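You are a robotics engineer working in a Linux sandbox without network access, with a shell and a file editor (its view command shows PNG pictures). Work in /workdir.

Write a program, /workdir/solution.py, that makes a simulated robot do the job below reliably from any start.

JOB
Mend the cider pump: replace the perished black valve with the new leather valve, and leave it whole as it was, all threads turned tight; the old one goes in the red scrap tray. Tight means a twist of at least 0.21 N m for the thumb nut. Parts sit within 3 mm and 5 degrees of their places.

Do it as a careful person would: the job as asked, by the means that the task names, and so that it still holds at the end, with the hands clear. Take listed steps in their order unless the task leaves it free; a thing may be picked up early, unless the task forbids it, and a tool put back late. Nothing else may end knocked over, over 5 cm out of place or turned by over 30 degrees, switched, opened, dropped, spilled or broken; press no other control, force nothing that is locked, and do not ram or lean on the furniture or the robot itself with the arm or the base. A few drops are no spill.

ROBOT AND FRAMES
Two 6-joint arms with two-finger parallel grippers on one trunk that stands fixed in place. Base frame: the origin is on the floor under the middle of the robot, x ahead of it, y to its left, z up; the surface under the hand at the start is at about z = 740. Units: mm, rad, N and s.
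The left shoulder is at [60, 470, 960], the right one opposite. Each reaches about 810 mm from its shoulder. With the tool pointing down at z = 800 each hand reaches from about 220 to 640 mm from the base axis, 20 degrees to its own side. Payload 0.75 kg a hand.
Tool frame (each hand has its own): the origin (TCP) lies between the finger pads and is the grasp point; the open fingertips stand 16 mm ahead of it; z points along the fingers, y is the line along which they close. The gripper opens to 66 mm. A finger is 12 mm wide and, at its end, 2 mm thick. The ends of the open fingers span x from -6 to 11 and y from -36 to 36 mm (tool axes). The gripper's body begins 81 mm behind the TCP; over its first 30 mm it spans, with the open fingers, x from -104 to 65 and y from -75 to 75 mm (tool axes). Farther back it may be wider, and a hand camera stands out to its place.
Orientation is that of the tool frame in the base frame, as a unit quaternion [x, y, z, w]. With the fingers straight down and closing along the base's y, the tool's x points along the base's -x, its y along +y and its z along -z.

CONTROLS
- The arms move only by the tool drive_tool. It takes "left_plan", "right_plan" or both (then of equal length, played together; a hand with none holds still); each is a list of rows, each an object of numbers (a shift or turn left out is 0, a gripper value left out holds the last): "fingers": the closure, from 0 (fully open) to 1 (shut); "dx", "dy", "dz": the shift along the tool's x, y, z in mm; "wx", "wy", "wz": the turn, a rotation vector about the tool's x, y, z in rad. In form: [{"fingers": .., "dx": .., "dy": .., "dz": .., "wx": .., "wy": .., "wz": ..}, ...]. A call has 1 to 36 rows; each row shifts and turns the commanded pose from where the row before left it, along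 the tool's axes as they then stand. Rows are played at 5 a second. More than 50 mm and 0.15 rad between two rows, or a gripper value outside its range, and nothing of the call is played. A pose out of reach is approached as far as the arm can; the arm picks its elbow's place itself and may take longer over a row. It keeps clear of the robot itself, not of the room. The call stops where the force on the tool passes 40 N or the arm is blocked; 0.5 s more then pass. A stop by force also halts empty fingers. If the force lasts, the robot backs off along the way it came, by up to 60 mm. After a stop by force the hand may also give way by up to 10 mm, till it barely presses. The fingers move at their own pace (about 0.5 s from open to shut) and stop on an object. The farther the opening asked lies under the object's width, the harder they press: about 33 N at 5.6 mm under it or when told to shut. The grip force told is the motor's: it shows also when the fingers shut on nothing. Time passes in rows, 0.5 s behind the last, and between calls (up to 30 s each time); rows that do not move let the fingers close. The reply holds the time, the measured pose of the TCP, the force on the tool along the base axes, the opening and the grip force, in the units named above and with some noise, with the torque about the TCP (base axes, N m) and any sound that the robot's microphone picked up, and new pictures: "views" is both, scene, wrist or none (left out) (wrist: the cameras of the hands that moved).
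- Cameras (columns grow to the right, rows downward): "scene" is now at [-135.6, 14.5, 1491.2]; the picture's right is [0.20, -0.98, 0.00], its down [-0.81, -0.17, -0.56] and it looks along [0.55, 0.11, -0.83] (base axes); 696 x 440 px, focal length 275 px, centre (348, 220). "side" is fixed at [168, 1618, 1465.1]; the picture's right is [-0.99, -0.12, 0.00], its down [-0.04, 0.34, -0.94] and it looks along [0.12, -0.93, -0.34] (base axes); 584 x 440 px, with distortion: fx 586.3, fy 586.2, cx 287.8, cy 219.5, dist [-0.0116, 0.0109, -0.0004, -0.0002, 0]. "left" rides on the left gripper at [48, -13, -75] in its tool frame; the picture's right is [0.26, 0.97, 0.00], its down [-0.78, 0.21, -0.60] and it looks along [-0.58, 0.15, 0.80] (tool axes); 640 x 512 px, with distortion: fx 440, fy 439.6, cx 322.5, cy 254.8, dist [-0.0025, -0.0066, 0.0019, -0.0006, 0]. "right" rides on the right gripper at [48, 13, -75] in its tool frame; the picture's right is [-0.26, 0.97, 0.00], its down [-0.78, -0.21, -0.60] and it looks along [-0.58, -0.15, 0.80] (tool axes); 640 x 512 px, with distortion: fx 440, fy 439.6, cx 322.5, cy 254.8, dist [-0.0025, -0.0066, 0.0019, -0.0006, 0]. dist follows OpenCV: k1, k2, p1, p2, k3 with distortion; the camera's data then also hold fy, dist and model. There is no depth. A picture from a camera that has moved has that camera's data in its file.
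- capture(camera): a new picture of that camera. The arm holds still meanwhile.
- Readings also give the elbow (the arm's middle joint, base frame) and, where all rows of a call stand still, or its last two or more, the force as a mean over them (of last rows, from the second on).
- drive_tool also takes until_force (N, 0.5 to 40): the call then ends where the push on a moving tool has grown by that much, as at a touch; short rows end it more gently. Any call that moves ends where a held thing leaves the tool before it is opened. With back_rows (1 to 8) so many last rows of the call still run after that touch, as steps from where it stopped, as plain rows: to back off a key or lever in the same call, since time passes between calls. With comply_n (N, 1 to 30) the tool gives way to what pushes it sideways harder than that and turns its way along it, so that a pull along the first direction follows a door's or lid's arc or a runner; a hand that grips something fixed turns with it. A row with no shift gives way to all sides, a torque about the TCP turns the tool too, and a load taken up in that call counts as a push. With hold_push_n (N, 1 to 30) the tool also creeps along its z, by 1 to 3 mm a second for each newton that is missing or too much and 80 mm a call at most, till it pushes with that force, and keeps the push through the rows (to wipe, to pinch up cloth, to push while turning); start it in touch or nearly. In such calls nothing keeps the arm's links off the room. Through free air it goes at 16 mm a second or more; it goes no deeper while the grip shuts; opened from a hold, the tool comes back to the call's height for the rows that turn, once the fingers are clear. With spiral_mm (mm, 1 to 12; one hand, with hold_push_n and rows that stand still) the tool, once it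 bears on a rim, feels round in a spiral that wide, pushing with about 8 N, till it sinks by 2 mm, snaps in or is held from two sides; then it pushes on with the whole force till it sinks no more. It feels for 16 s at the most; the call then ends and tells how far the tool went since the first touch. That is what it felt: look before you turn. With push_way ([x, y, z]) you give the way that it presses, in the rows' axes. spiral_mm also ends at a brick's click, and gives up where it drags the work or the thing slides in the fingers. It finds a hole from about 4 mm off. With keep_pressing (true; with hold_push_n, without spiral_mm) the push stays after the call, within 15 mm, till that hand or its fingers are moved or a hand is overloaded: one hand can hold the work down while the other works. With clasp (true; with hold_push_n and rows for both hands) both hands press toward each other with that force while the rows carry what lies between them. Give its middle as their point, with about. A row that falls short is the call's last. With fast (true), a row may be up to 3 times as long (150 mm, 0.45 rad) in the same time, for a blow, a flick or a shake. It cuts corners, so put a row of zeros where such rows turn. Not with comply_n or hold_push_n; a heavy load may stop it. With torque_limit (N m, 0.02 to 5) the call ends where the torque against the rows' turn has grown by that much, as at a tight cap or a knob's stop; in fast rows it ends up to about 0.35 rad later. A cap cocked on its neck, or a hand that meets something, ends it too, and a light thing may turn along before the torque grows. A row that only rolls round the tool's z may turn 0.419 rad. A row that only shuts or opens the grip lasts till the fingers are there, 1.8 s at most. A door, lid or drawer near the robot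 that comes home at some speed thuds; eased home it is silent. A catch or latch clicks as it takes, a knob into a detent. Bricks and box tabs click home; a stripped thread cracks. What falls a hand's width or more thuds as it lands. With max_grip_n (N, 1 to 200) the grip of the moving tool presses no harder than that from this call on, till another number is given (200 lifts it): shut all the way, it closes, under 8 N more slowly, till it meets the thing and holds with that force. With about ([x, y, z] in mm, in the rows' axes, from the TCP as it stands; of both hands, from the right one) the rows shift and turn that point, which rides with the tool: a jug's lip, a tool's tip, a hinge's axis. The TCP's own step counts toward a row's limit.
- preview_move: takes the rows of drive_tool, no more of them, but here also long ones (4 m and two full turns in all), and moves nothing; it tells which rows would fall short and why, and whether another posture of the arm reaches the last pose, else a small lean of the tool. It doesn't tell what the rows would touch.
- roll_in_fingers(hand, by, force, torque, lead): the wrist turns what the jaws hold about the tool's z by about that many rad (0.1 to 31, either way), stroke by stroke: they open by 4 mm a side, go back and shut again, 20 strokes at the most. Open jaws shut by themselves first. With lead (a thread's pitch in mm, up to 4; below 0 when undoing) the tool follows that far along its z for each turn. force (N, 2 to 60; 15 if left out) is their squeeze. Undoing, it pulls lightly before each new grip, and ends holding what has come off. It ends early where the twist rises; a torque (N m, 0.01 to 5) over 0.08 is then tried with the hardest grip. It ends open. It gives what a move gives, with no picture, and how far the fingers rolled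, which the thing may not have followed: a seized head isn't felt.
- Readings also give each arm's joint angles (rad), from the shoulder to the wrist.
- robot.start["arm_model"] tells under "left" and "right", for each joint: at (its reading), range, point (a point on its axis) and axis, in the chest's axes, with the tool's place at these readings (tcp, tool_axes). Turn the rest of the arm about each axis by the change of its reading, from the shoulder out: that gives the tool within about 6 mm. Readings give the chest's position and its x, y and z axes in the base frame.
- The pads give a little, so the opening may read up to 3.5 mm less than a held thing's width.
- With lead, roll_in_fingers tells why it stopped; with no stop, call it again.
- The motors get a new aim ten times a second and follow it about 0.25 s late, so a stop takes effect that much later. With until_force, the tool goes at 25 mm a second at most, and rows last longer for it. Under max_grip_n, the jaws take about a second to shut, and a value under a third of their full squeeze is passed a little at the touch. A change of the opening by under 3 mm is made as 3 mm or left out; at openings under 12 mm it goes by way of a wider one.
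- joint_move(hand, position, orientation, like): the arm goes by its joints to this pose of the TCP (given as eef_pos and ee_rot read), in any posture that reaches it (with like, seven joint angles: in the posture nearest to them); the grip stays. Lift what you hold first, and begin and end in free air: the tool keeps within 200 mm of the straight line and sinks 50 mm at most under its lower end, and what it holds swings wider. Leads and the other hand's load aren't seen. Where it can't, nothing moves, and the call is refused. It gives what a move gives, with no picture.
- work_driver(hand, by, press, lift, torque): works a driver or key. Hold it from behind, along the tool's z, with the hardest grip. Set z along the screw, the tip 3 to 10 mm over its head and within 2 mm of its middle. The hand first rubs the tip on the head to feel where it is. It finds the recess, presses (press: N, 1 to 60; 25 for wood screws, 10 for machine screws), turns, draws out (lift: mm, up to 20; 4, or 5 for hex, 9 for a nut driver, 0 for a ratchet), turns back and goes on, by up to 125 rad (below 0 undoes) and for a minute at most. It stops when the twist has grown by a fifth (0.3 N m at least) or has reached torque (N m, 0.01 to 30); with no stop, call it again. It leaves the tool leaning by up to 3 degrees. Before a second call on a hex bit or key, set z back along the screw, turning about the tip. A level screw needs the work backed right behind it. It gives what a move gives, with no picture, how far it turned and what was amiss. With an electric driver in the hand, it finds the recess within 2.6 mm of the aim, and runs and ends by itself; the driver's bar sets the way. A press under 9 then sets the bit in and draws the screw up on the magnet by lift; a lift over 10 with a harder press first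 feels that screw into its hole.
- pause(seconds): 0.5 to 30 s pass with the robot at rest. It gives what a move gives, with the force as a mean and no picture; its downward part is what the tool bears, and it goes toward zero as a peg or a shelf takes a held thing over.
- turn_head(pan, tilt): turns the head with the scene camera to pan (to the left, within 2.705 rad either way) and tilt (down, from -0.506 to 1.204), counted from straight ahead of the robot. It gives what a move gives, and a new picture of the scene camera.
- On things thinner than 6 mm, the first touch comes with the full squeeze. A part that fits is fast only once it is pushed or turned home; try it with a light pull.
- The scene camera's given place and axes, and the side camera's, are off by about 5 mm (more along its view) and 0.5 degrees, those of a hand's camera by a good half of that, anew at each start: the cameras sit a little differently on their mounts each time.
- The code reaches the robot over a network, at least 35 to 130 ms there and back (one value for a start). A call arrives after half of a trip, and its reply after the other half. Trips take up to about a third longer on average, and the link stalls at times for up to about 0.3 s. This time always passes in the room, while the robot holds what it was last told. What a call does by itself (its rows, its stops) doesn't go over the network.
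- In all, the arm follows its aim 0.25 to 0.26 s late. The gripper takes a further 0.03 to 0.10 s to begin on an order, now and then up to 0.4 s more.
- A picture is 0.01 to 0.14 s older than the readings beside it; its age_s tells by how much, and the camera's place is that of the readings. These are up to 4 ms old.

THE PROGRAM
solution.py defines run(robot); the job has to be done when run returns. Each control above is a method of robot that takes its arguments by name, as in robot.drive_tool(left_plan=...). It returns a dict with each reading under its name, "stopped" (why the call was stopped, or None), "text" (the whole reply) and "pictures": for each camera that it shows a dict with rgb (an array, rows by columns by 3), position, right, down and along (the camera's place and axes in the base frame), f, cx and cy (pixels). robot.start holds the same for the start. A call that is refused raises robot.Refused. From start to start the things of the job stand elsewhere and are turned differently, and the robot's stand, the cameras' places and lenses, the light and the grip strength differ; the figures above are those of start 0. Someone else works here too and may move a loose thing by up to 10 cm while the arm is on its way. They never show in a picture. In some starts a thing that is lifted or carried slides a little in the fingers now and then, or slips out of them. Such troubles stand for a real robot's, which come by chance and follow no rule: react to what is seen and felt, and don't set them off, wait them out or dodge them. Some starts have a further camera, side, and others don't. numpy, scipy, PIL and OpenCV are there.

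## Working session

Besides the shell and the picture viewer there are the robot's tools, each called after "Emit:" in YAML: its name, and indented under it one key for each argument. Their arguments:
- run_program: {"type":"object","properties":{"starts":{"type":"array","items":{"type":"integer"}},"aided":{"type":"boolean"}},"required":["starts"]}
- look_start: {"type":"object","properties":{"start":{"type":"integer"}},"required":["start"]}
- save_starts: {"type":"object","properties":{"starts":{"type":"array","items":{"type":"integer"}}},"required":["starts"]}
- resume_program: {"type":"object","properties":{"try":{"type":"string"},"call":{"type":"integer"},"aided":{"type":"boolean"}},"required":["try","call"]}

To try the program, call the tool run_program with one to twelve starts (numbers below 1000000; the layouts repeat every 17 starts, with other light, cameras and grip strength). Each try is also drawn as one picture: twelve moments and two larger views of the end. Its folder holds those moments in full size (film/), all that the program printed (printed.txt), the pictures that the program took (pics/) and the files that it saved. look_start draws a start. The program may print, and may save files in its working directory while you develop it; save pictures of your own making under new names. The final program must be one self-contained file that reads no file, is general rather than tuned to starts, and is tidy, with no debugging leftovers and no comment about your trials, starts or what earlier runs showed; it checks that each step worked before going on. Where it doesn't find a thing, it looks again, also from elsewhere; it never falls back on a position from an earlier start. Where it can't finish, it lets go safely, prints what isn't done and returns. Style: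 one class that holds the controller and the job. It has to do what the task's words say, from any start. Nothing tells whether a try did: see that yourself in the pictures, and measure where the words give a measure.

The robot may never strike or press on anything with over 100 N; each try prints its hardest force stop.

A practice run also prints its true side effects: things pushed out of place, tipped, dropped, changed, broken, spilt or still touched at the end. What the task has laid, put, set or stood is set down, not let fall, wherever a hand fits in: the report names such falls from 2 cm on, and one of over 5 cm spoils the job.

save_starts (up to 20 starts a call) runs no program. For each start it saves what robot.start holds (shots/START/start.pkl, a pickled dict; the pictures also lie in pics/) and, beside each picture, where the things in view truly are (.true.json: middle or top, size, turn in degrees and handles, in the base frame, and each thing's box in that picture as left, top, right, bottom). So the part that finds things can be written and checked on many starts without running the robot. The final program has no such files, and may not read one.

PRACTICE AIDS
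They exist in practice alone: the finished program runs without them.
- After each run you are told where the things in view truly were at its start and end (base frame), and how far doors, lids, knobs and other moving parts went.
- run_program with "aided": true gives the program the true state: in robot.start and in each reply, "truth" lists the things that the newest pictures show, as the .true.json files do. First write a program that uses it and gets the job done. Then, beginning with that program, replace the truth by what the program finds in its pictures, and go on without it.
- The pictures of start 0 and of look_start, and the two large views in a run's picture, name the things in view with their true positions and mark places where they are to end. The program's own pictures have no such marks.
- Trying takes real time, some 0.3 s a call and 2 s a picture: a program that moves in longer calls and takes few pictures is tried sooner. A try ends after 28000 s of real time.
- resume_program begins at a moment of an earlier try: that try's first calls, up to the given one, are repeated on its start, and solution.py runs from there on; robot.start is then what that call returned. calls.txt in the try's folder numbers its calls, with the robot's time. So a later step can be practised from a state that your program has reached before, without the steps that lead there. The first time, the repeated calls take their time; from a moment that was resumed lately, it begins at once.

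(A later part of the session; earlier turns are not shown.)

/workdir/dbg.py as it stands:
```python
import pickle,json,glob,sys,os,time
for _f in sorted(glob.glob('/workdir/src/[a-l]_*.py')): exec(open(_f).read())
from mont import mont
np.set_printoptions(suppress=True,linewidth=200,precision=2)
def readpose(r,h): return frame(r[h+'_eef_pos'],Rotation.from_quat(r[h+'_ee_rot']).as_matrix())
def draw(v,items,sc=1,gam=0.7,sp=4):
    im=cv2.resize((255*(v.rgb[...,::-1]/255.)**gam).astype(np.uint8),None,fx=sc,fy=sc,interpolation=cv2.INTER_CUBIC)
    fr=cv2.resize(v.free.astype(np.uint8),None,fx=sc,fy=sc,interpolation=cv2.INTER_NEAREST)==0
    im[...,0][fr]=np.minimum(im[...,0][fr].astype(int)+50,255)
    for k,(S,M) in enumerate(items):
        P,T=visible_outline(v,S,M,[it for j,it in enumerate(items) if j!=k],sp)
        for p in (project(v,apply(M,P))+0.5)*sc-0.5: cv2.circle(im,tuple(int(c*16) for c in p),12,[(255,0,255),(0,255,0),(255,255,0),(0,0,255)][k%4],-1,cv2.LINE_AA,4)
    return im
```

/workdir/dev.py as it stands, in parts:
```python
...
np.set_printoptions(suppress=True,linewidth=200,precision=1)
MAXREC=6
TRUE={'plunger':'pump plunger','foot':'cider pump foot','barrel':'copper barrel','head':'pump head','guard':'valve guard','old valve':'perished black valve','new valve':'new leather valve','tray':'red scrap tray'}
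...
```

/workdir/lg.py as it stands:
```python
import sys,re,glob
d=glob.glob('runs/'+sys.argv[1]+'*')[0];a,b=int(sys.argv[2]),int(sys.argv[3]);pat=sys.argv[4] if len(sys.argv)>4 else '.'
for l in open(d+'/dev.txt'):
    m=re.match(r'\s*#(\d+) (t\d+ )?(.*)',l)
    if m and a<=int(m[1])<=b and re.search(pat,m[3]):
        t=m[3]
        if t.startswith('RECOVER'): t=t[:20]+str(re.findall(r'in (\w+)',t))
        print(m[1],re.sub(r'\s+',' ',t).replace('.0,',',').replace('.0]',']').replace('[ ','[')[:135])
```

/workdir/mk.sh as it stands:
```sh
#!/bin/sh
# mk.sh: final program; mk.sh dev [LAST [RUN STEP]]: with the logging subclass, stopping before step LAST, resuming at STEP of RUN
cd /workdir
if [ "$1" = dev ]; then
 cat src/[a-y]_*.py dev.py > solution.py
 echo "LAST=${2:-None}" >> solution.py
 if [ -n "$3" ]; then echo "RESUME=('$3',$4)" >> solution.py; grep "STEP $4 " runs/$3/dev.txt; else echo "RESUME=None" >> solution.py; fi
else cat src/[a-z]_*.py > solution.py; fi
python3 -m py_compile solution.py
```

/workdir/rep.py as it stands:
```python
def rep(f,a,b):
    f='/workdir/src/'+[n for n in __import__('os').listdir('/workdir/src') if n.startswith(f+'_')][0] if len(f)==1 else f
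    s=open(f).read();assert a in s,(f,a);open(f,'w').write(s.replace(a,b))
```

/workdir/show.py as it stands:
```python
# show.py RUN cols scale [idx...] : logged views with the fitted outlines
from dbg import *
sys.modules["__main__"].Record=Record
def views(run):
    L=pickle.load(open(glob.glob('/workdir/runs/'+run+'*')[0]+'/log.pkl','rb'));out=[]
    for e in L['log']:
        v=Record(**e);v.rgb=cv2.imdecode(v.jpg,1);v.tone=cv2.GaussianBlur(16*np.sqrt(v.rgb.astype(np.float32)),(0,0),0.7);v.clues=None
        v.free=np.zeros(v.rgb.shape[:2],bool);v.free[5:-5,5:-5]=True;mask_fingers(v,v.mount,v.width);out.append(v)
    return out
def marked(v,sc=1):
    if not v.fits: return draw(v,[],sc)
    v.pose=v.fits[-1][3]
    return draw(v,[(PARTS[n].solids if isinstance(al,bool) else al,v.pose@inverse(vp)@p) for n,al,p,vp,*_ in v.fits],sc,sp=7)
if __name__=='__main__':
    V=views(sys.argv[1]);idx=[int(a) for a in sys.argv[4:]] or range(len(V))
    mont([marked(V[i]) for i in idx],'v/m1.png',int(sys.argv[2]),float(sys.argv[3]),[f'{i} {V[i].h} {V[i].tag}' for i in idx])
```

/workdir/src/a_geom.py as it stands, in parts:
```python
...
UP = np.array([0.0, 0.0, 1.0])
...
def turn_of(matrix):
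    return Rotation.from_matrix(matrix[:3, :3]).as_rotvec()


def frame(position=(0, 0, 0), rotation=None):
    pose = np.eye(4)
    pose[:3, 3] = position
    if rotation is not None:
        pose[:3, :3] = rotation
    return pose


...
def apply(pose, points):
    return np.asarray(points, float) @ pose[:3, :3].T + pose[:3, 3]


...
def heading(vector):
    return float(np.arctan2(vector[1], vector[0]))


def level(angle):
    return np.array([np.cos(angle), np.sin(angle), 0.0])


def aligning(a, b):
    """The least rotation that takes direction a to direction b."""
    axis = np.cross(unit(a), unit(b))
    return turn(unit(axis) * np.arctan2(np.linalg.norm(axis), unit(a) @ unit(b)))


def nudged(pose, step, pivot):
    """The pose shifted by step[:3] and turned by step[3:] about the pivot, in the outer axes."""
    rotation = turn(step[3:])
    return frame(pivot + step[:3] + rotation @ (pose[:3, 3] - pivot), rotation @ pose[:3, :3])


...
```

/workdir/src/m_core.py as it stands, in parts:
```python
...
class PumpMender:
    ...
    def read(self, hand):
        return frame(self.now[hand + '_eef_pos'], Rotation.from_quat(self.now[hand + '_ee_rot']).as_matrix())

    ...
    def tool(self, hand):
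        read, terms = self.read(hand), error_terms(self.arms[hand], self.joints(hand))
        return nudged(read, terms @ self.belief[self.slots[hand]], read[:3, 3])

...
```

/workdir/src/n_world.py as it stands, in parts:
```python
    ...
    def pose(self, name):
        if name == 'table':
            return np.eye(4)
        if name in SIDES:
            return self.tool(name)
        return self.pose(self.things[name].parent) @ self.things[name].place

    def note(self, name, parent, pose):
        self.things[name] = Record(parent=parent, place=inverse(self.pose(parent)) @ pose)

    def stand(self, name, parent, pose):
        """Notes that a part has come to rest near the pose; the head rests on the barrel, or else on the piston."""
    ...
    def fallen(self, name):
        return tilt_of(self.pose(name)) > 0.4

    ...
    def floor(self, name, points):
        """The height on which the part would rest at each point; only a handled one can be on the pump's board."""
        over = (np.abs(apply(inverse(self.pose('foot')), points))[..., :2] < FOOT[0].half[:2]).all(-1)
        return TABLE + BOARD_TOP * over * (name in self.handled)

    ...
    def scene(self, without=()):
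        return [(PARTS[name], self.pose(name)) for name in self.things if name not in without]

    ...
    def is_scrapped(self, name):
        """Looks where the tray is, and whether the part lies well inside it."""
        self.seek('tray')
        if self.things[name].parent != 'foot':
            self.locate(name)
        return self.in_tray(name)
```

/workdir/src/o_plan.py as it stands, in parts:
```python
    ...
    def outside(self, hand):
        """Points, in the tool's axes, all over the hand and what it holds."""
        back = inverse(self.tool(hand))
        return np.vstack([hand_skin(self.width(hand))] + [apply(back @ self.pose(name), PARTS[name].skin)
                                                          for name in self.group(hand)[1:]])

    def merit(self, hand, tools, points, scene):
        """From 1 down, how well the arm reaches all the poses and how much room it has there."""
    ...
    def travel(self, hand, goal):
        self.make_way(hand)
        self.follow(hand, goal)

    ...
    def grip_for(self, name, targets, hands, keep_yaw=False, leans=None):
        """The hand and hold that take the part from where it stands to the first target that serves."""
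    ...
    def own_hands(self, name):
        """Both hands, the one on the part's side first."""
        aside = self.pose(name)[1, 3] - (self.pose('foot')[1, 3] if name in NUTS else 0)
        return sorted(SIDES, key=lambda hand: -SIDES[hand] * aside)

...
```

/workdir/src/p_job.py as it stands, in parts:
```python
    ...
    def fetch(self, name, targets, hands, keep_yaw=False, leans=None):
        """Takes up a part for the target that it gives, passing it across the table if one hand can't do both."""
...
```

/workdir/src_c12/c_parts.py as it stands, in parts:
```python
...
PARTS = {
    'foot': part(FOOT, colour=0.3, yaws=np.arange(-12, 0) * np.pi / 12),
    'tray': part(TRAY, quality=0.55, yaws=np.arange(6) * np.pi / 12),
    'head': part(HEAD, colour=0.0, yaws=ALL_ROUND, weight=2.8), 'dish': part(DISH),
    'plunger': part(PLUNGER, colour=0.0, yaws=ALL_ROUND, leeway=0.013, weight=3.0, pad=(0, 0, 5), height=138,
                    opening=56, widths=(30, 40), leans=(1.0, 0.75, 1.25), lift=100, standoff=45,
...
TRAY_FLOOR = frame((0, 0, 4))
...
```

View /workdir/v/m1.png

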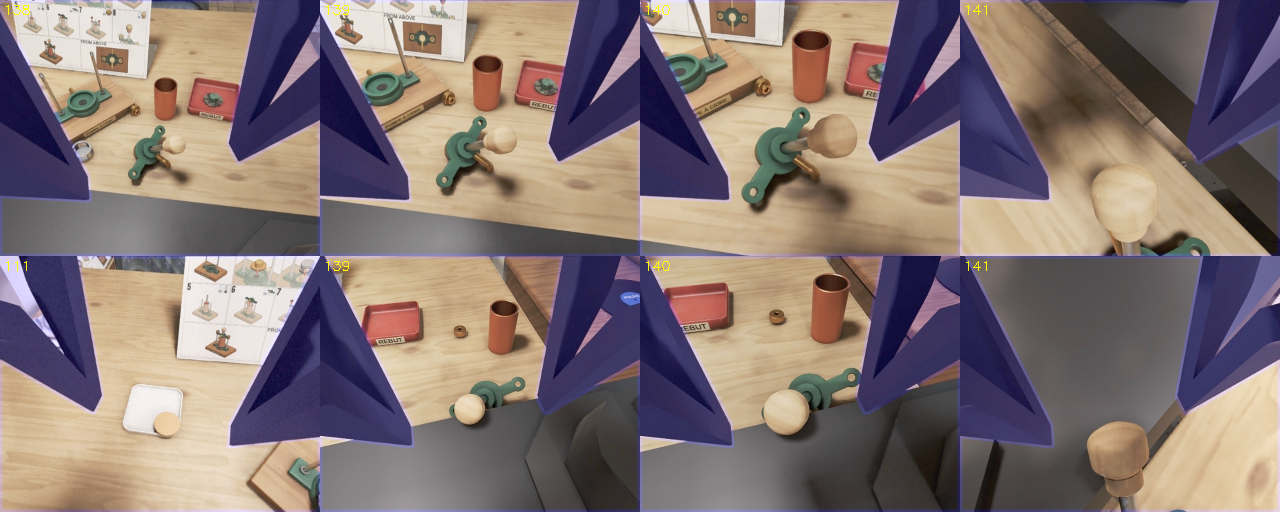

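```bash
cd /workdir && python3 - <<'EOF'
from rep import rep
rep('c',"(0.77, 2.37) if tilt and name == 'plunger'","(0.77, 1.57, 2.37) if tilt and name == 'plunger'")
rep('c',"a tilted head rests on ear and spout.","a tilted head rests on its spout.")
rep('a','''def standing(x, y, z, yaw=0.0):''','''def leaned(pose, tilt, height):
    """The pose swung about the point at a height on its axis till that has the tilt."""
    axis = UP * np.cos(tilt) + level(heading(pose[:3, 2])) * np.sin(tilt)
    return nudged(pose, np.r_[0, 0, 0, turn_of(aligning(pose[:3, 2], axis))], apply(pose, UP * height))


def standing(x, y, z, yaw=0.0):''')
rep('n','''        axis = UP * np.cos(tilt) + level(heading(pose[:3, 2])) * np.sin(tilt)
        self.note(name, parent, frame(pose[:3, 3], aligning(pose[:3, 2], axis) @ pose[:3, :3]))
''','''        self.note(name, parent, leaned(pose, tilt, PARTS[name].waist if tilt else 0))
''')
rep('p','''            pose = self.pose(name)
            swing = np.r_[0, 0, 0, turn_of(aligning(pose[:3, 2], UP))]
            self.note(name, grip.hand, nudged(pose, swing, apply(pose, UP * PARTS[name].waist)))
''','''            self.note(name, grip.hand, leaned(self.pose(name), 0, PARTS[name].waist))
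''')
EOF
cat mock.py | head -70; cat mock2.py
```

```text
import pickle,json,glob,sys,time
exec(''.join(open(f).read() for f in sorted(glob.glob('/workdir/src/[a-y]_*.py'))))
np.set_printoptions(suppress=True,linewidth=200,precision=2)
def truth(i):
    S=pickle.load(open(f'/workdir/shots/{i%17}/start.pkl','rb'));T={}
    for f in glob.glob(f'/workdir/shots/{i%17}/pics/*.true.json'):
        for o in json.load(open(f))['things']:
            if 'centre' in o: T[o['name']]=o
    def P(n,z,d): o=T.get(n,d);return standing(o['centre'][0],o['centre'][1],z,np.radians(o['yaw']))
    W={'foot':P('cider pump foot',740,0),'new valve':P('new leather valve',744,dict(centre=(450,380),yaw=0)),'tray':P('red scrap tray',740,dict(centre=(520,-300),yaw=0))}
    if i>=17:
        r=np.random.default_rng(i)
        while 1:
            f=(r.uniform(310,465),r.uniform(-100,120));v=(r.uniform(400,505),r.uniform(200,490));t=(r.uniform(430,590),r.uniform(-380,-100))
            if np.hypot(*np.subtract(f,v))>215 and np.hypot(*np.subtract(f,t))>215: break
        W={'foot':standing(*f,740,r.uniform(-2.3,-.75)),'new valve':standing(*v,744),'tray':standing(*t,740,r.uniform(-.3,.3))}
    return S,W
class Fake:
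    class Refused(Exception): pass
    def __init__(s,S): s.start=S;s.now=dict(S);s.now['stopped']=None;s.t=0;s.cmd={};s.q={};s.grip=24
    def drive_tool(s,**k):
        h='left' if 'left_plan' in k else 'right';rows=k[h+'_plan'];assert 1<=len(rows)<=36;s.t+=.65+.2*len(rows);arm=s.m.arms[h]
        if h not in s.cmd: s.cmd[h]=s.m.read(h);s.q[h]=s.m.joints(h)
        for r in rows:
            d=[r.get(a,0) for a in ('dx','dy','dz','wx','wy','wz')];s.cmd[h]=s.cmd[h]@frame(d[:3],turn(d[3:]))
            a=solve(arm,s.cmd[h]);assert a is not None and a[2]>.2,'short %s'%a
            sag,play=lag_terms(arm,s.q[h],s.m.motors[h].pivot,s.m.load(h));a=a-sag@LAG_MEAN;play=play@LAG_MEAN;s.q[h]=np.clip(s.q[h],a-play,a+play)
            if 'fingers' in r: s.now[h+'_width']=max(66*(1-r['fingers']),s.grip if r['fingers']==1 else 0);s.t+=.3
        T=forward(arm,s.q[h])[0];s.now[h+'_eef_pos']=T[:3,3];s.now[h+'_ee_rot']=Rotation.from_matrix(T[:3,:3]).as_quat();s.now[h+'_joint angles']=np.insert(s.q[h],2,0)
        return dict(s.now)
class M(PumpMender):
    def __init__(s,i):
        S,s.W=truth(i);r=Fake(S);r.m=s;super().__init__(r);s.out=[];s.views=0
    def calibrate_cameras(s):
        for h in SIDES: s.mounts[h]=inverse(s.read(h))@camera_pose(s.now['pictures'][h])
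    def view(s,h): s.views+=1;return Record(pose=s.tool(h)@s.mounts[h],focal=np.array([440,440.]),centre=np.array([320,256.]))
    def discover(s,v,n,*a):
        s.W.setdefault(n,s.pose(n));p=project(v,s.W[n][:3,3])
        if not(40<p[0]<600 and 30<p[1]<400): return False
        s.note(n,'table',s.W[n]);return True
    def sight(s,h,n): s.views+=1
    def match(s,v,n,g,p,r): return Record(pose=g[0],weight=p)
    def vantages(s,h,n):
        r=super().vantages(h,n);s.out.append('eye'+'+'.join('%.1f/%.1f'%(wrap(heading(t[:3,1])-1.57),np.arccos(min(1,-t[2,2]))) for t in r));return r
    def clamp(s,h,n): s.robot.grip=np.mean(PARTS[n].widths);super().clamp(h,n)
    def slide(s,n,g,end,stride=5):
        r=super().slide(n,g,max(0,end),stride)
        if abs(r-max(0,end))>2: s.out.append('slide!%.0f/%.0f'%(r,end))
        return r
    def comes_away(s,h): return s.holder(NUTS[0]) is None and s.holder(NUTS[1]) is None
    def twist(s,n,k,a,**o): s.robot.grip=26;super().twist(n,k,a,**o);return bool(o) and s.things[n].place[2,3]<=156
    def wring(s,n,k): super().wring(n,k);return .45
    def strokes_for(s,n,rolls=True):
        b=super().strokes_for(n,rolls)
        if len(s.out)<2 or not rolls: s.out.append('%s%s %.1f/%.2f'%('arc' if b.arcs else 'rol',b.hand[0],b.span,b.lean))
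        return b
    def take(s,n,g):
        s.out.append('%s:%s%.1f m%.1f'%(n[:3],g.hand[0],np.arccos(min(1,-g.hold[2,2])),g.merit))
        super().take(n,g)
    def release(s,n,p,pl):
        if p=='table': s.out.append('>(%d,%d)'%tuple(pl[:2,3]))
        super().release(n,p,pl)
    def close_in(s,n):
        t=s.robot.t;r=super().close_in(n)
        if abs(project(s.view(r),s.pose(n)[:3,3])-(320,256)).max()>170: s.out.append('NOGAZE '+n)
        return r
    def recover(s,n): s.out.append('RECOVER %s'%n);super().recover(n)
    def route(s,h,g):
        try: return super().route(h,g)
        except RuntimeError:
# fallen parts: mock2.py name seed...
from mock import *
class F(M):
    def discover(s,v,n,*a): return True if 'dish' in s.things else super().discover(v,n)
    def release(s,n,p,pl):
        t=tilt_of(pl);h=s.holder(n);s.out.append('>t%.2f l%.2f'%(t,np.arccos(-s.tool(h)[2,2])*np.sign(-s.tool(h)[2,0])))
        super().release(n,p,pl)
        B={'barrel':[(.5,0),(9,np.pi/2)],'guard':[(.85,0),(1.95,np.pi/2),(9,np.pi)],'new valve':[(1.2,0),(2.6,2.37),(9,np.pi)]}.get(n,[(.66,0),(1.25,.91),(2.05,np.pi/2),(9,np.pi)])
        r=next(b for a,b in B if t<a);m=s.middle(n)
        s.note(n,'table',standing(m[0],m[1],740)@lying(n,r,heading(pl[:3,2])))
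    def take(s,n,g):
        T=s.pose(n)@g.hold;s.out.append('%s l%.2f m%.1f'%(g.hand[0],np.arccos(-T[2,2])*np.sign(-T[2,0]),g.merit));PumpMender.take(s,n,g)
name=sys.argv[1]
for i in map(int,sys.argv[2:]):
    r=np.random.default_rng(i);m=F(i%17);m.survey();t=time.time();t0=m.robot.t
    order=[*NUTS,'plunger','barrel','guard']
    for n in order[:order.index(name)+1 if name in order else 5] if name not in NUTS else [name]:
        if n!=name: m.stand(n,'table',m.parking(n)[0])
    while 1:
        P=standing(r.uniform(250,480),r.uniform(-400,400),740)@lying(name,r.choice(PARTS[name].rests),r.uniform(-np.pi,np.pi))
        if min(distance(th.solids,p,apply(P,PARTS[name].skin)).min() for th,p in m.scene([name]))>12: break
    m.note(name,'table',P);m.out=[]
    try: m.persist(lambda n:m.locate(name) or True,name);res='OK'
    except Exception as e:
        res='FAIL %r'%e
        if not isinstance(e,RuntimeError): import traceback;traceback.print_exc()
    print(i,P[:2,3].round(),'t%.2f w%.1f'%(tilt_of(P),heading(P[:3,2])),res,'sim %.0f cpu %.0f'%(m.robot.t-t0,time.time()-t),' '.join(o for o in m.out if 'RECOVER' not in o),flush=True)
```

```bash
cd /workdir && python3 - <<'EOF'
s=open('mock2.py').read()
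s=s.replace("'new valve':[(1.2,0),(2.6,2.37),(9,np.pi)]","'new valve':[(1.25,0),(9,np.pi)],'plunger':[(.4,0),(9,.72)]")
s=s.replace("    m.note(name,'table',P);m.out=[]","    m.stand(name,'table',P);m.handled.add(name);m.out=[]")
s=s.replace("m.scene([name]))>12","m.scene([name,'head']))>12")
open('mock2.py','w').write(s)
EOF
export OMP_NUM_THREADS=1; (python3 mock2.py 'new valve' 1 2 3 4 5 6; python3 mock2.py 'first nut' 1 2 3 4 5 6) > m0.txt 2>&1 & (python3 mock2.py plunger 1 2 3 4 5;python3 mock2.py barrel 1 2 3 4; python3 mock2.py guard 1 2 3 4) > m1.txt 2>&1; wait; cat m0.txt m1.txt | cut -c1-200
```

```text
1 [368. 360.] t3.14 w-2.2 OK sim 49 cpu 12 l l-0.74 m1.0 >t1.20 l1.21 >(340,320)
2 [ 310. -161.] t3.14 w2.0 OK sim 41 cpu 8 r l-0.74 m1.0 >t1.20 l1.20 >(308,-240)
3 [276. -87.] t3.14 w0.1 OK sim 77 cpu 54 r l-0.60 m1.0 >t1.50 l1.03 >(308,-280) r l-0.74 m1.0 >t1.20 l1.19 >(308,-320)
4 [269.  86.] t3.14 w-0.8 OK sim 54 cpu 11 r l-0.74 m1.0 >t1.20 l1.20 >(340,-160)
5 [ 316. -357.] t3.14 w-0.7 OK sim 44 cpu 11 r l-0.74 m1.0 >t1.20 l1.19 >(308,-240)
6 [ 374. -125.] t3.14 w-0.8 OK sim 43 cpu 8 r l-0.74 m1.0 >t1.20 l1.20 >(340,-320)
/workdir/mock2.py:12: RuntimeWarning: invalid value encountered in arccos
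  T=s.pose(n)@g.hold;s.out.append('%s l%.2f m%.1f'%(g.hand[0],np.arccos(-T[2,2])*np.sign(-T[2,0]),g.merit));PumpMender.take(s,n,g)
1 [374. 358.] t0.91 w2.8 OK sim 39 cpu 8 l lnan m1.0 >t0.20 l-0.71 >(347,360)
2 [ 318. -156.] t1.57 w-2.6 OK sim 74 cpu 12 r lnan m0.8 >t0.70 l0.87 >(439,-360) r l-0.74 m0.9 >t0.00 l0.16 >(445,-360)
3 [ 264. -214.] t0.91 w0.5 OK sim 40 cpu 8 r l-0.30 m1.0 >t0.00 l0.61 >(445,-440)
4 [390. -99.] t3.14 w1.9 OK sim 75 cpu 13 r l-0.74 m1.0 >t1.50 l0.91 >(436,-440) r l-0.60 m0.9 >t0.10 l0.87 >(444,-440)
5 [433. 255.] t1.57 w-1.3 OK sim 43 cpu 10 l l-0.45 m1.0 >t0.20 l0.91 >(315,280)
6 [ 374. -125.] t3.14 w-0.8 OK sim 76 cpu 12 r l-0.74 m1.0 slide!24/22 >t1.50 l0.91 >(436,-440) r l-0.60 m0.9 >t0.10 l0.86 >(444,-440)
1 [399. 400.] t0.72 w-2.2 OK sim 47 cpu 7 l l-0.74 m1.0 >t0.00 l-0.75 >(285,440)
2 [ 330. -207.] t0.72 w2.0 OK sim 40 cpu 7 r l-0.74 m1.0 >t0.00 l-0.74 >(285,-360)
3 [ 286. -258.] t0.72 w1.9 OK sim 42 cpu 7 r l-0.74 m1.0 >t0.00 l-0.74 >(285,-440)
4 [233. 121.] t0.72 w-0.8 OK sim 46 cpu 8 l l-0.15 m0.8 >t0.00 l-0.15 >(285,440)
5 [385. 242.] t0.72 w0.1 OK sim 43 cpu 8 l l-0.15 m1.0 >t0.00 l-0.15 >(285,440)
1 [399. 400.] t1.57 w-2.2 OK sim 41 cpu 8 l l-0.74 m1.0 >t0.00 l0.84 >(317,440)
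2 [ 330. -207.] t1.57 w2.0 OK sim 39 cpu 7 r l-0.74 m1.0 >t0.00 l0.82 >(413,-440)
3 [ 286. -258.] t1.57 w1.9 OK sim 41 cpu 10 r l-0.30 m0.7 >t0.00 l1.26 >(317,-280)
NOWAY left [(array([210.36, 363.51, 973.08]), array([ 0.62, -0.55,  2.37,  0.  ,  1.32,  0.45]), 3.0), (array([201.08, 352.08, 878.78]), array([ 1.02, -0.53,  2.75, -0.43,  0.78,  1.31]), np.float64(2
4 [380. 354.] t1.57 w2.7 FAIL RuntimeError('I find no clear way for the left hand') sim 5 cpu 12 
1 [381. 356.] t1.57 w2.8 OK sim 39 cpu 19 l l0.00 m1.0 >t0.70 l-0.87 >(308,320)
2 [ 321. -154.] t1.57 w-2.6 OK sim 46 cpu 9 r l-0.15 m0.8 >t0.40 l1.01 >(311,-240)
3 [ 258. -217.] t1.57 w0.5 OK sim 40 cpu 10 r l-0.30 m1.0 >t0.30 l0.96 >(281,-240)
4 [390. -99.] t3.14 w1.9 OK sim 80 cpu 21 r l-0.74 m1.0 >t1.40 l1.01 >(431,-440) r l-0.74 m1.0 >t0.00 l0.82 >(349,-320)
```

```bash
cd /workdir && ls runs/042_start22 runs/043_start112; cat runs/042_start22/printed.txt | cut -c1-300; grep -il "dropped" runs/042_start22/*.txt runs/043_start112/*.txt runs/042_start22/*.json 2>/dev/null
```

```text
runs/042_start22:
calls.txt
dev.txt
film
film.png
log.pkl
pics
printed.txt
solution.py

runs/043_start112:
calls.txt
dev.txt
film
film.png
log.pkl
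pics
printed.txt
solution.py
t1578 #408 t652 RECOVER old valve ['lution.py", line 936, in drive', 'y", line 1082, in notice_slips'] | #471 t753 RECOVER guard ['on.py", line 1495, in approach', 'ution.py", line 1176, in sight'] | #892 t1417 NOFOLLOW time: 1417.4 | #904 t1430 RECOVER second nut ['on.py", line 1706, in recentre', 
```

```bash
cd /workdir && python3 - <<'EOF'
from rep import rep
rep('p',"over = 18 * (name","over = 24 * (name")
rep('n','''            if self.merit(hand, [tool], self.outside(hand), self.scene()) > 0.95:
                self.travel(hand, tool)
                return True
''','''            if self.merit(hand, [tool], self.outside(hand), self.scene()) > 0.95:
                with suppress(RuntimeError):
                    self.travel(hand, tool)
                    return True
''')
rep('a',"from functools import partial","from contextlib import suppress\nfrom functools import partial")
rep('p','''        """Lays a part in the tray, unless it is seen to lie there."""
        if self.is_scrapped(name):
            return True
        self.fetch(name, [self.pose('tray') @ TRAY_FLOOR], self.own_hands(name))
''','''        """Lays a part in the tray, unless it is seen to lie there; one that fell in is laid anew, if it can be."""
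        inside, targets = self.is_scrapped(name), [self.pose('tray') @ TRAY_FLOOR]
        if inside and (self.things[name].parent == 'tray' or self.fallen(name)
                       or not self.grip_for(name, targets, self.own_hands(name))):
            return True
        self.fetch(name, targets, self.own_hands(name))
''')
EOF
OMP_NUM_THREADS=1 python3 - <<'EOF'
from show import *
V=views('043_start106')
for v in V:
    n=int(v.tag[1:])
    if 335<n<420:
        T={o['name']:o for o in v.truth if 'centre' in o}
        print(n,v.h,v.tool[:3,3].round(),[(k[-7:],T[k]['centre'],T[k]['tilt']) for k in ('pump plunger','copper barrel') if k in T],v.world['plunger'][:2,3].round())
EOF
python3 lg.py 043_start106 355 400 'went|DROP|take|STOP|SOUND' | cut -c1-120
```

```text
338 left [280. 413. 899.] [('plunger', [289.0, 439.0, 802.0], 0), (' barrel', [393.0, 74.0, 836.0], 0)] [287. 444.]
341 left [ 163.  415. 1019.] [('plunger', [289.0, 439.0, 802.0], 0), (' barrel', [393.0, 74.0, 836.0], 0)] [285. 441.]
344 left [391. 124. 910.] [('plunger', [289.0, 439.0, 802.0], 0), (' barrel', [393.0, 74.0, 836.0], 0)] [283. 446.]
346 left [393. 107. 896.] [('plunger', [289.0, 439.0, 802.0], 0), (' barrel', [393.0, 74.0, 836.0], 0)] [283. 446.]
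357 left [392.  81. 918.] [('plunger', [289.0, 439.0, 802.0], 0), (' barrel', [394.0, 74.0, 877.0], 1)] [283. 446.]
369 left [237. 363. 944.] [('plunger', [330.0, 434.0, 797.0], 46), (' barrel', [411.0, 345.0, 768.0], 90)] [283. 446.]
372 left [403. 315. 818.] [('plunger', [330.0, 434.0, 797.0], 46), (' barrel', [411.0, 345.0, 768.0], 90)] [283. 446.]
374 left [406. 326. 800.] [('plunger', [330.0, 434.0, 797.0], 46), (' barrel', [411.0, 345.0, 768.0], 90)] [283. 446.]
383 left [408. 344. 796.] [('plunger', [330.0, 434.0, 797.0], 46), (' barrel', [411.0, 344.0, 791.0], 90)] [283. 446.]
385 left [354. 358. 832.] [('plunger', [316.0, 439.0, 796.0], 48), (' barrel', [354.0, 351.0, 828.0], 1)] [283. 446.]
398 left [349. 364. 824.] [('plunger', [313.0, 439.0, 793.0], 53), (' barrel', [350.0, 357.0, 819.0], 0)] [283. 446.]
407 left [347. 365. 823.] [('plunger', [311.0, 438.0, 791.0], 56), (' barrel', [348.0, 357.0, 818.0], 1)] [283. 446.]
416 left [347. 363. 823.] [('plunger', [309.0, 438.0, 789.0], 58), (' barrel', [347.0, 356.0, 818.0], 1)] [283. 446.]
360 went left [351.5 362.8 862.2] off [0.9 0.4 0.3] 12s
362 DROP barrel [351. 390.1 878.2] tilt 0.82
368 went left [235.4 363.7 943.5] off [1.9 -0.9 0.2] 5s
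369 take barrel left lean 0.97 merit 1.00 to FALLEN 1.57 way -1.68
371 went left [404.2 315.3 817. ] off [-0.8 -0.1 0.7] 4s
384 went left [351.2 363. 826.9] off [2.9 -4.6 5.2] 7s
397 went left [351.1 362.7 827. ] off [-1.6 1.6 -2.7] 4s
```

```bash
cd /workdir && export OMP_NUM_THREADS=1; python3 mock.py 1 13 > m0.txt 2>&1 & python3 mock.py 16 7 > m1.txt 2>&1; wait; cat m0.txt m1.txt | cut -c1-420; python3 t55.py p 2>&1 | tr -s ' ' | grep -v none | cut -c1-100; sed -i 's/^MAXREC=6/MAXREC=30/' dev.py; sh mk.sh dev; tail -2 solution.py; awk 'length>120' src/*.py; python3 -m pyflakes solution.py 2>&1 | head -5
```

```text
1 [463.  55.] -62 OK sim 1533 cpu 80 views 224 roll 1.2/0.00 >(413,200) >(381,-200) plu:l1.0 m1.0 >(285,440) bar:l0.9 m0.9 >(285,240) gua:l0.8 m1.0 >(349,200) old:r0.6 m1.0 new:l0.6 m1.0 eye1.1/0.4+2.0/0.4 gua:l0.8 m1.0 eye1.3/0.4+1.3/0.4 bar:l0.9 m0.9 eye2.0/0.4+0.4/0.4 plu:l1.0 m1.0 eye1.1/0.4+2.0/0.4 sec:r0.4 m1.0 fir:l0.0 m1.0
13 [419. -34.] -44 OK sim 1130 cpu 115 views 146 roll 1.2/0.00 >(445,400) slide!23/20 >(445,-240) plu:r1.0 m1.0 slide!103/100 >(285,-240) bar:r1.2 m1.0 >(381,-280) gua:r0.9 m0.7 >(349,-160) old:r0.0 m1.0 new:l0.6 m0.8 eye2.0/0.4+0.9/0.5 slide!-1/1 gua:r0.9 m0.7 eye-1.8/0.0+-2.2/0.4 bar:r1.2 m1.0 eye-0.9/0.5+-2.2/0.4 plu:r1.0 m1.0 eye-1.1/0.4+-2.0/0.4 sec:r0.0 m1.0 fir:l0.0 m1.0
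16 [309.  69.] -130 OK sim 1143 cpu 84 views 146 roll 1.1/0.00 >(445,200) >(349,-200) plu:r1.2 m1.0 >(285,-360) bar:r1.2 m1.0 >(413,-440) gua:l0.9 m1.0 >(349,280) old:r0.6 m1.0 new:l0.6 m1.0 eye1.5/0.5+2.4/0.4 gua:l0.9 m1.0 eye1.5/0.5+2.4/0.2 bar:r1.2 m1.0 eye-1.3/0.4+-2.4/0.4 plu:r1.2 m1.0 eye-1.1/0.2+-2.4/0.4 sec:r0.0 m1.0 fir:l0.0 m1.0
7 [376.  72.] -129 OK sim 1145 cpu 114 views 147 roll 1.1/0.00 >(445,280) >(413,-200) plu:l1.0 m1.0 >(285,280) bar:l0.9 m1.0 >(285,440) gua:l0.9 m0.9 >(349,240) old:r0.8 m0.7 new:l0.6 m0.9 eye1.3/0.4+2.2/0.4 gua:l0.9 m0.9 eye2.0/0.0+2.2/0.4 bar:l0.9 m1.0 eye1.8/0.4+0.2/0.4 plu:l1.0 m1.0 eye1.3/0.4+2.2/0.4 sec:r0.0 m1.0 fir:l0.0 m1.0
104 v132 [204.0, 266.0, 802.0] plunger 36 -> [-7. 8. 6.] tilt 41 q0.55 c0.26 n143 7s
111 v167 [226.0, 389.0, 797.0] plunger 46 -> [-9. -0. 11.] tilt 41 q0.56 c0.53 n150 7s
114 v133 [379.0, 389.0, 797.0] plunger 46 -> [ 7. -0. 13.] tilt 41 q0.64 c0.64 n234 6s
114 v134 [379.0, 389.0, 797.0] plunger 46 -> [ 8. -1. 12.] tilt 41 q0.55 c0.65 n305 7s
114 v135 [379.0, 389.0, 797.0] plunger 46 -> [ 9. -2. 11.] tilt 41 q0.51 c0.63 n416 9s
115 v138 [290.0, -236.0, 801.0] plunger 38 -> [-7. -4. 14.] tilt 41 q0.71 c0.52 n211 7s
115 v139 [290.0, -236.0, 801.0] plunger 38 -> [-6. -4. 15.] tilt 41 q0.69 c0.48 n281 8s
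115 v140 [290.0, -236.0, 801.0] plunger 38 -> [-5. -4. 14.] tilt 41 q0.67 c0.54 n367 9s
115 v141 [290.0, -236.0, 801.0] plunger 38 -> [-57. 90. 25.] tilt 0 q0.67 c0.39 n28 6s
118 v138 [216.0, -350.0, 799.0] plunger 43 -> [-7. 1. 6.] tilt 41 q0.67 c0.57 n152 6s
118 v139 [216.0, -350.0, 799.0] plunger 43 -> [-8. 1. 8.] tilt 41 q0.74 c0.61 n175 7s
118 v140 [216.0, -350.0, 799.0] plunger 43 -> [-6. 1. 7.] tilt 41 q0.71 c0.65 n198 8s
LAST=None
RESUME=None
python3.13: No module named pyflakes
```

```bash
cd /workdir && rm -rf src_c13 && cp -r src src_c13
```

```text
(no output)
```

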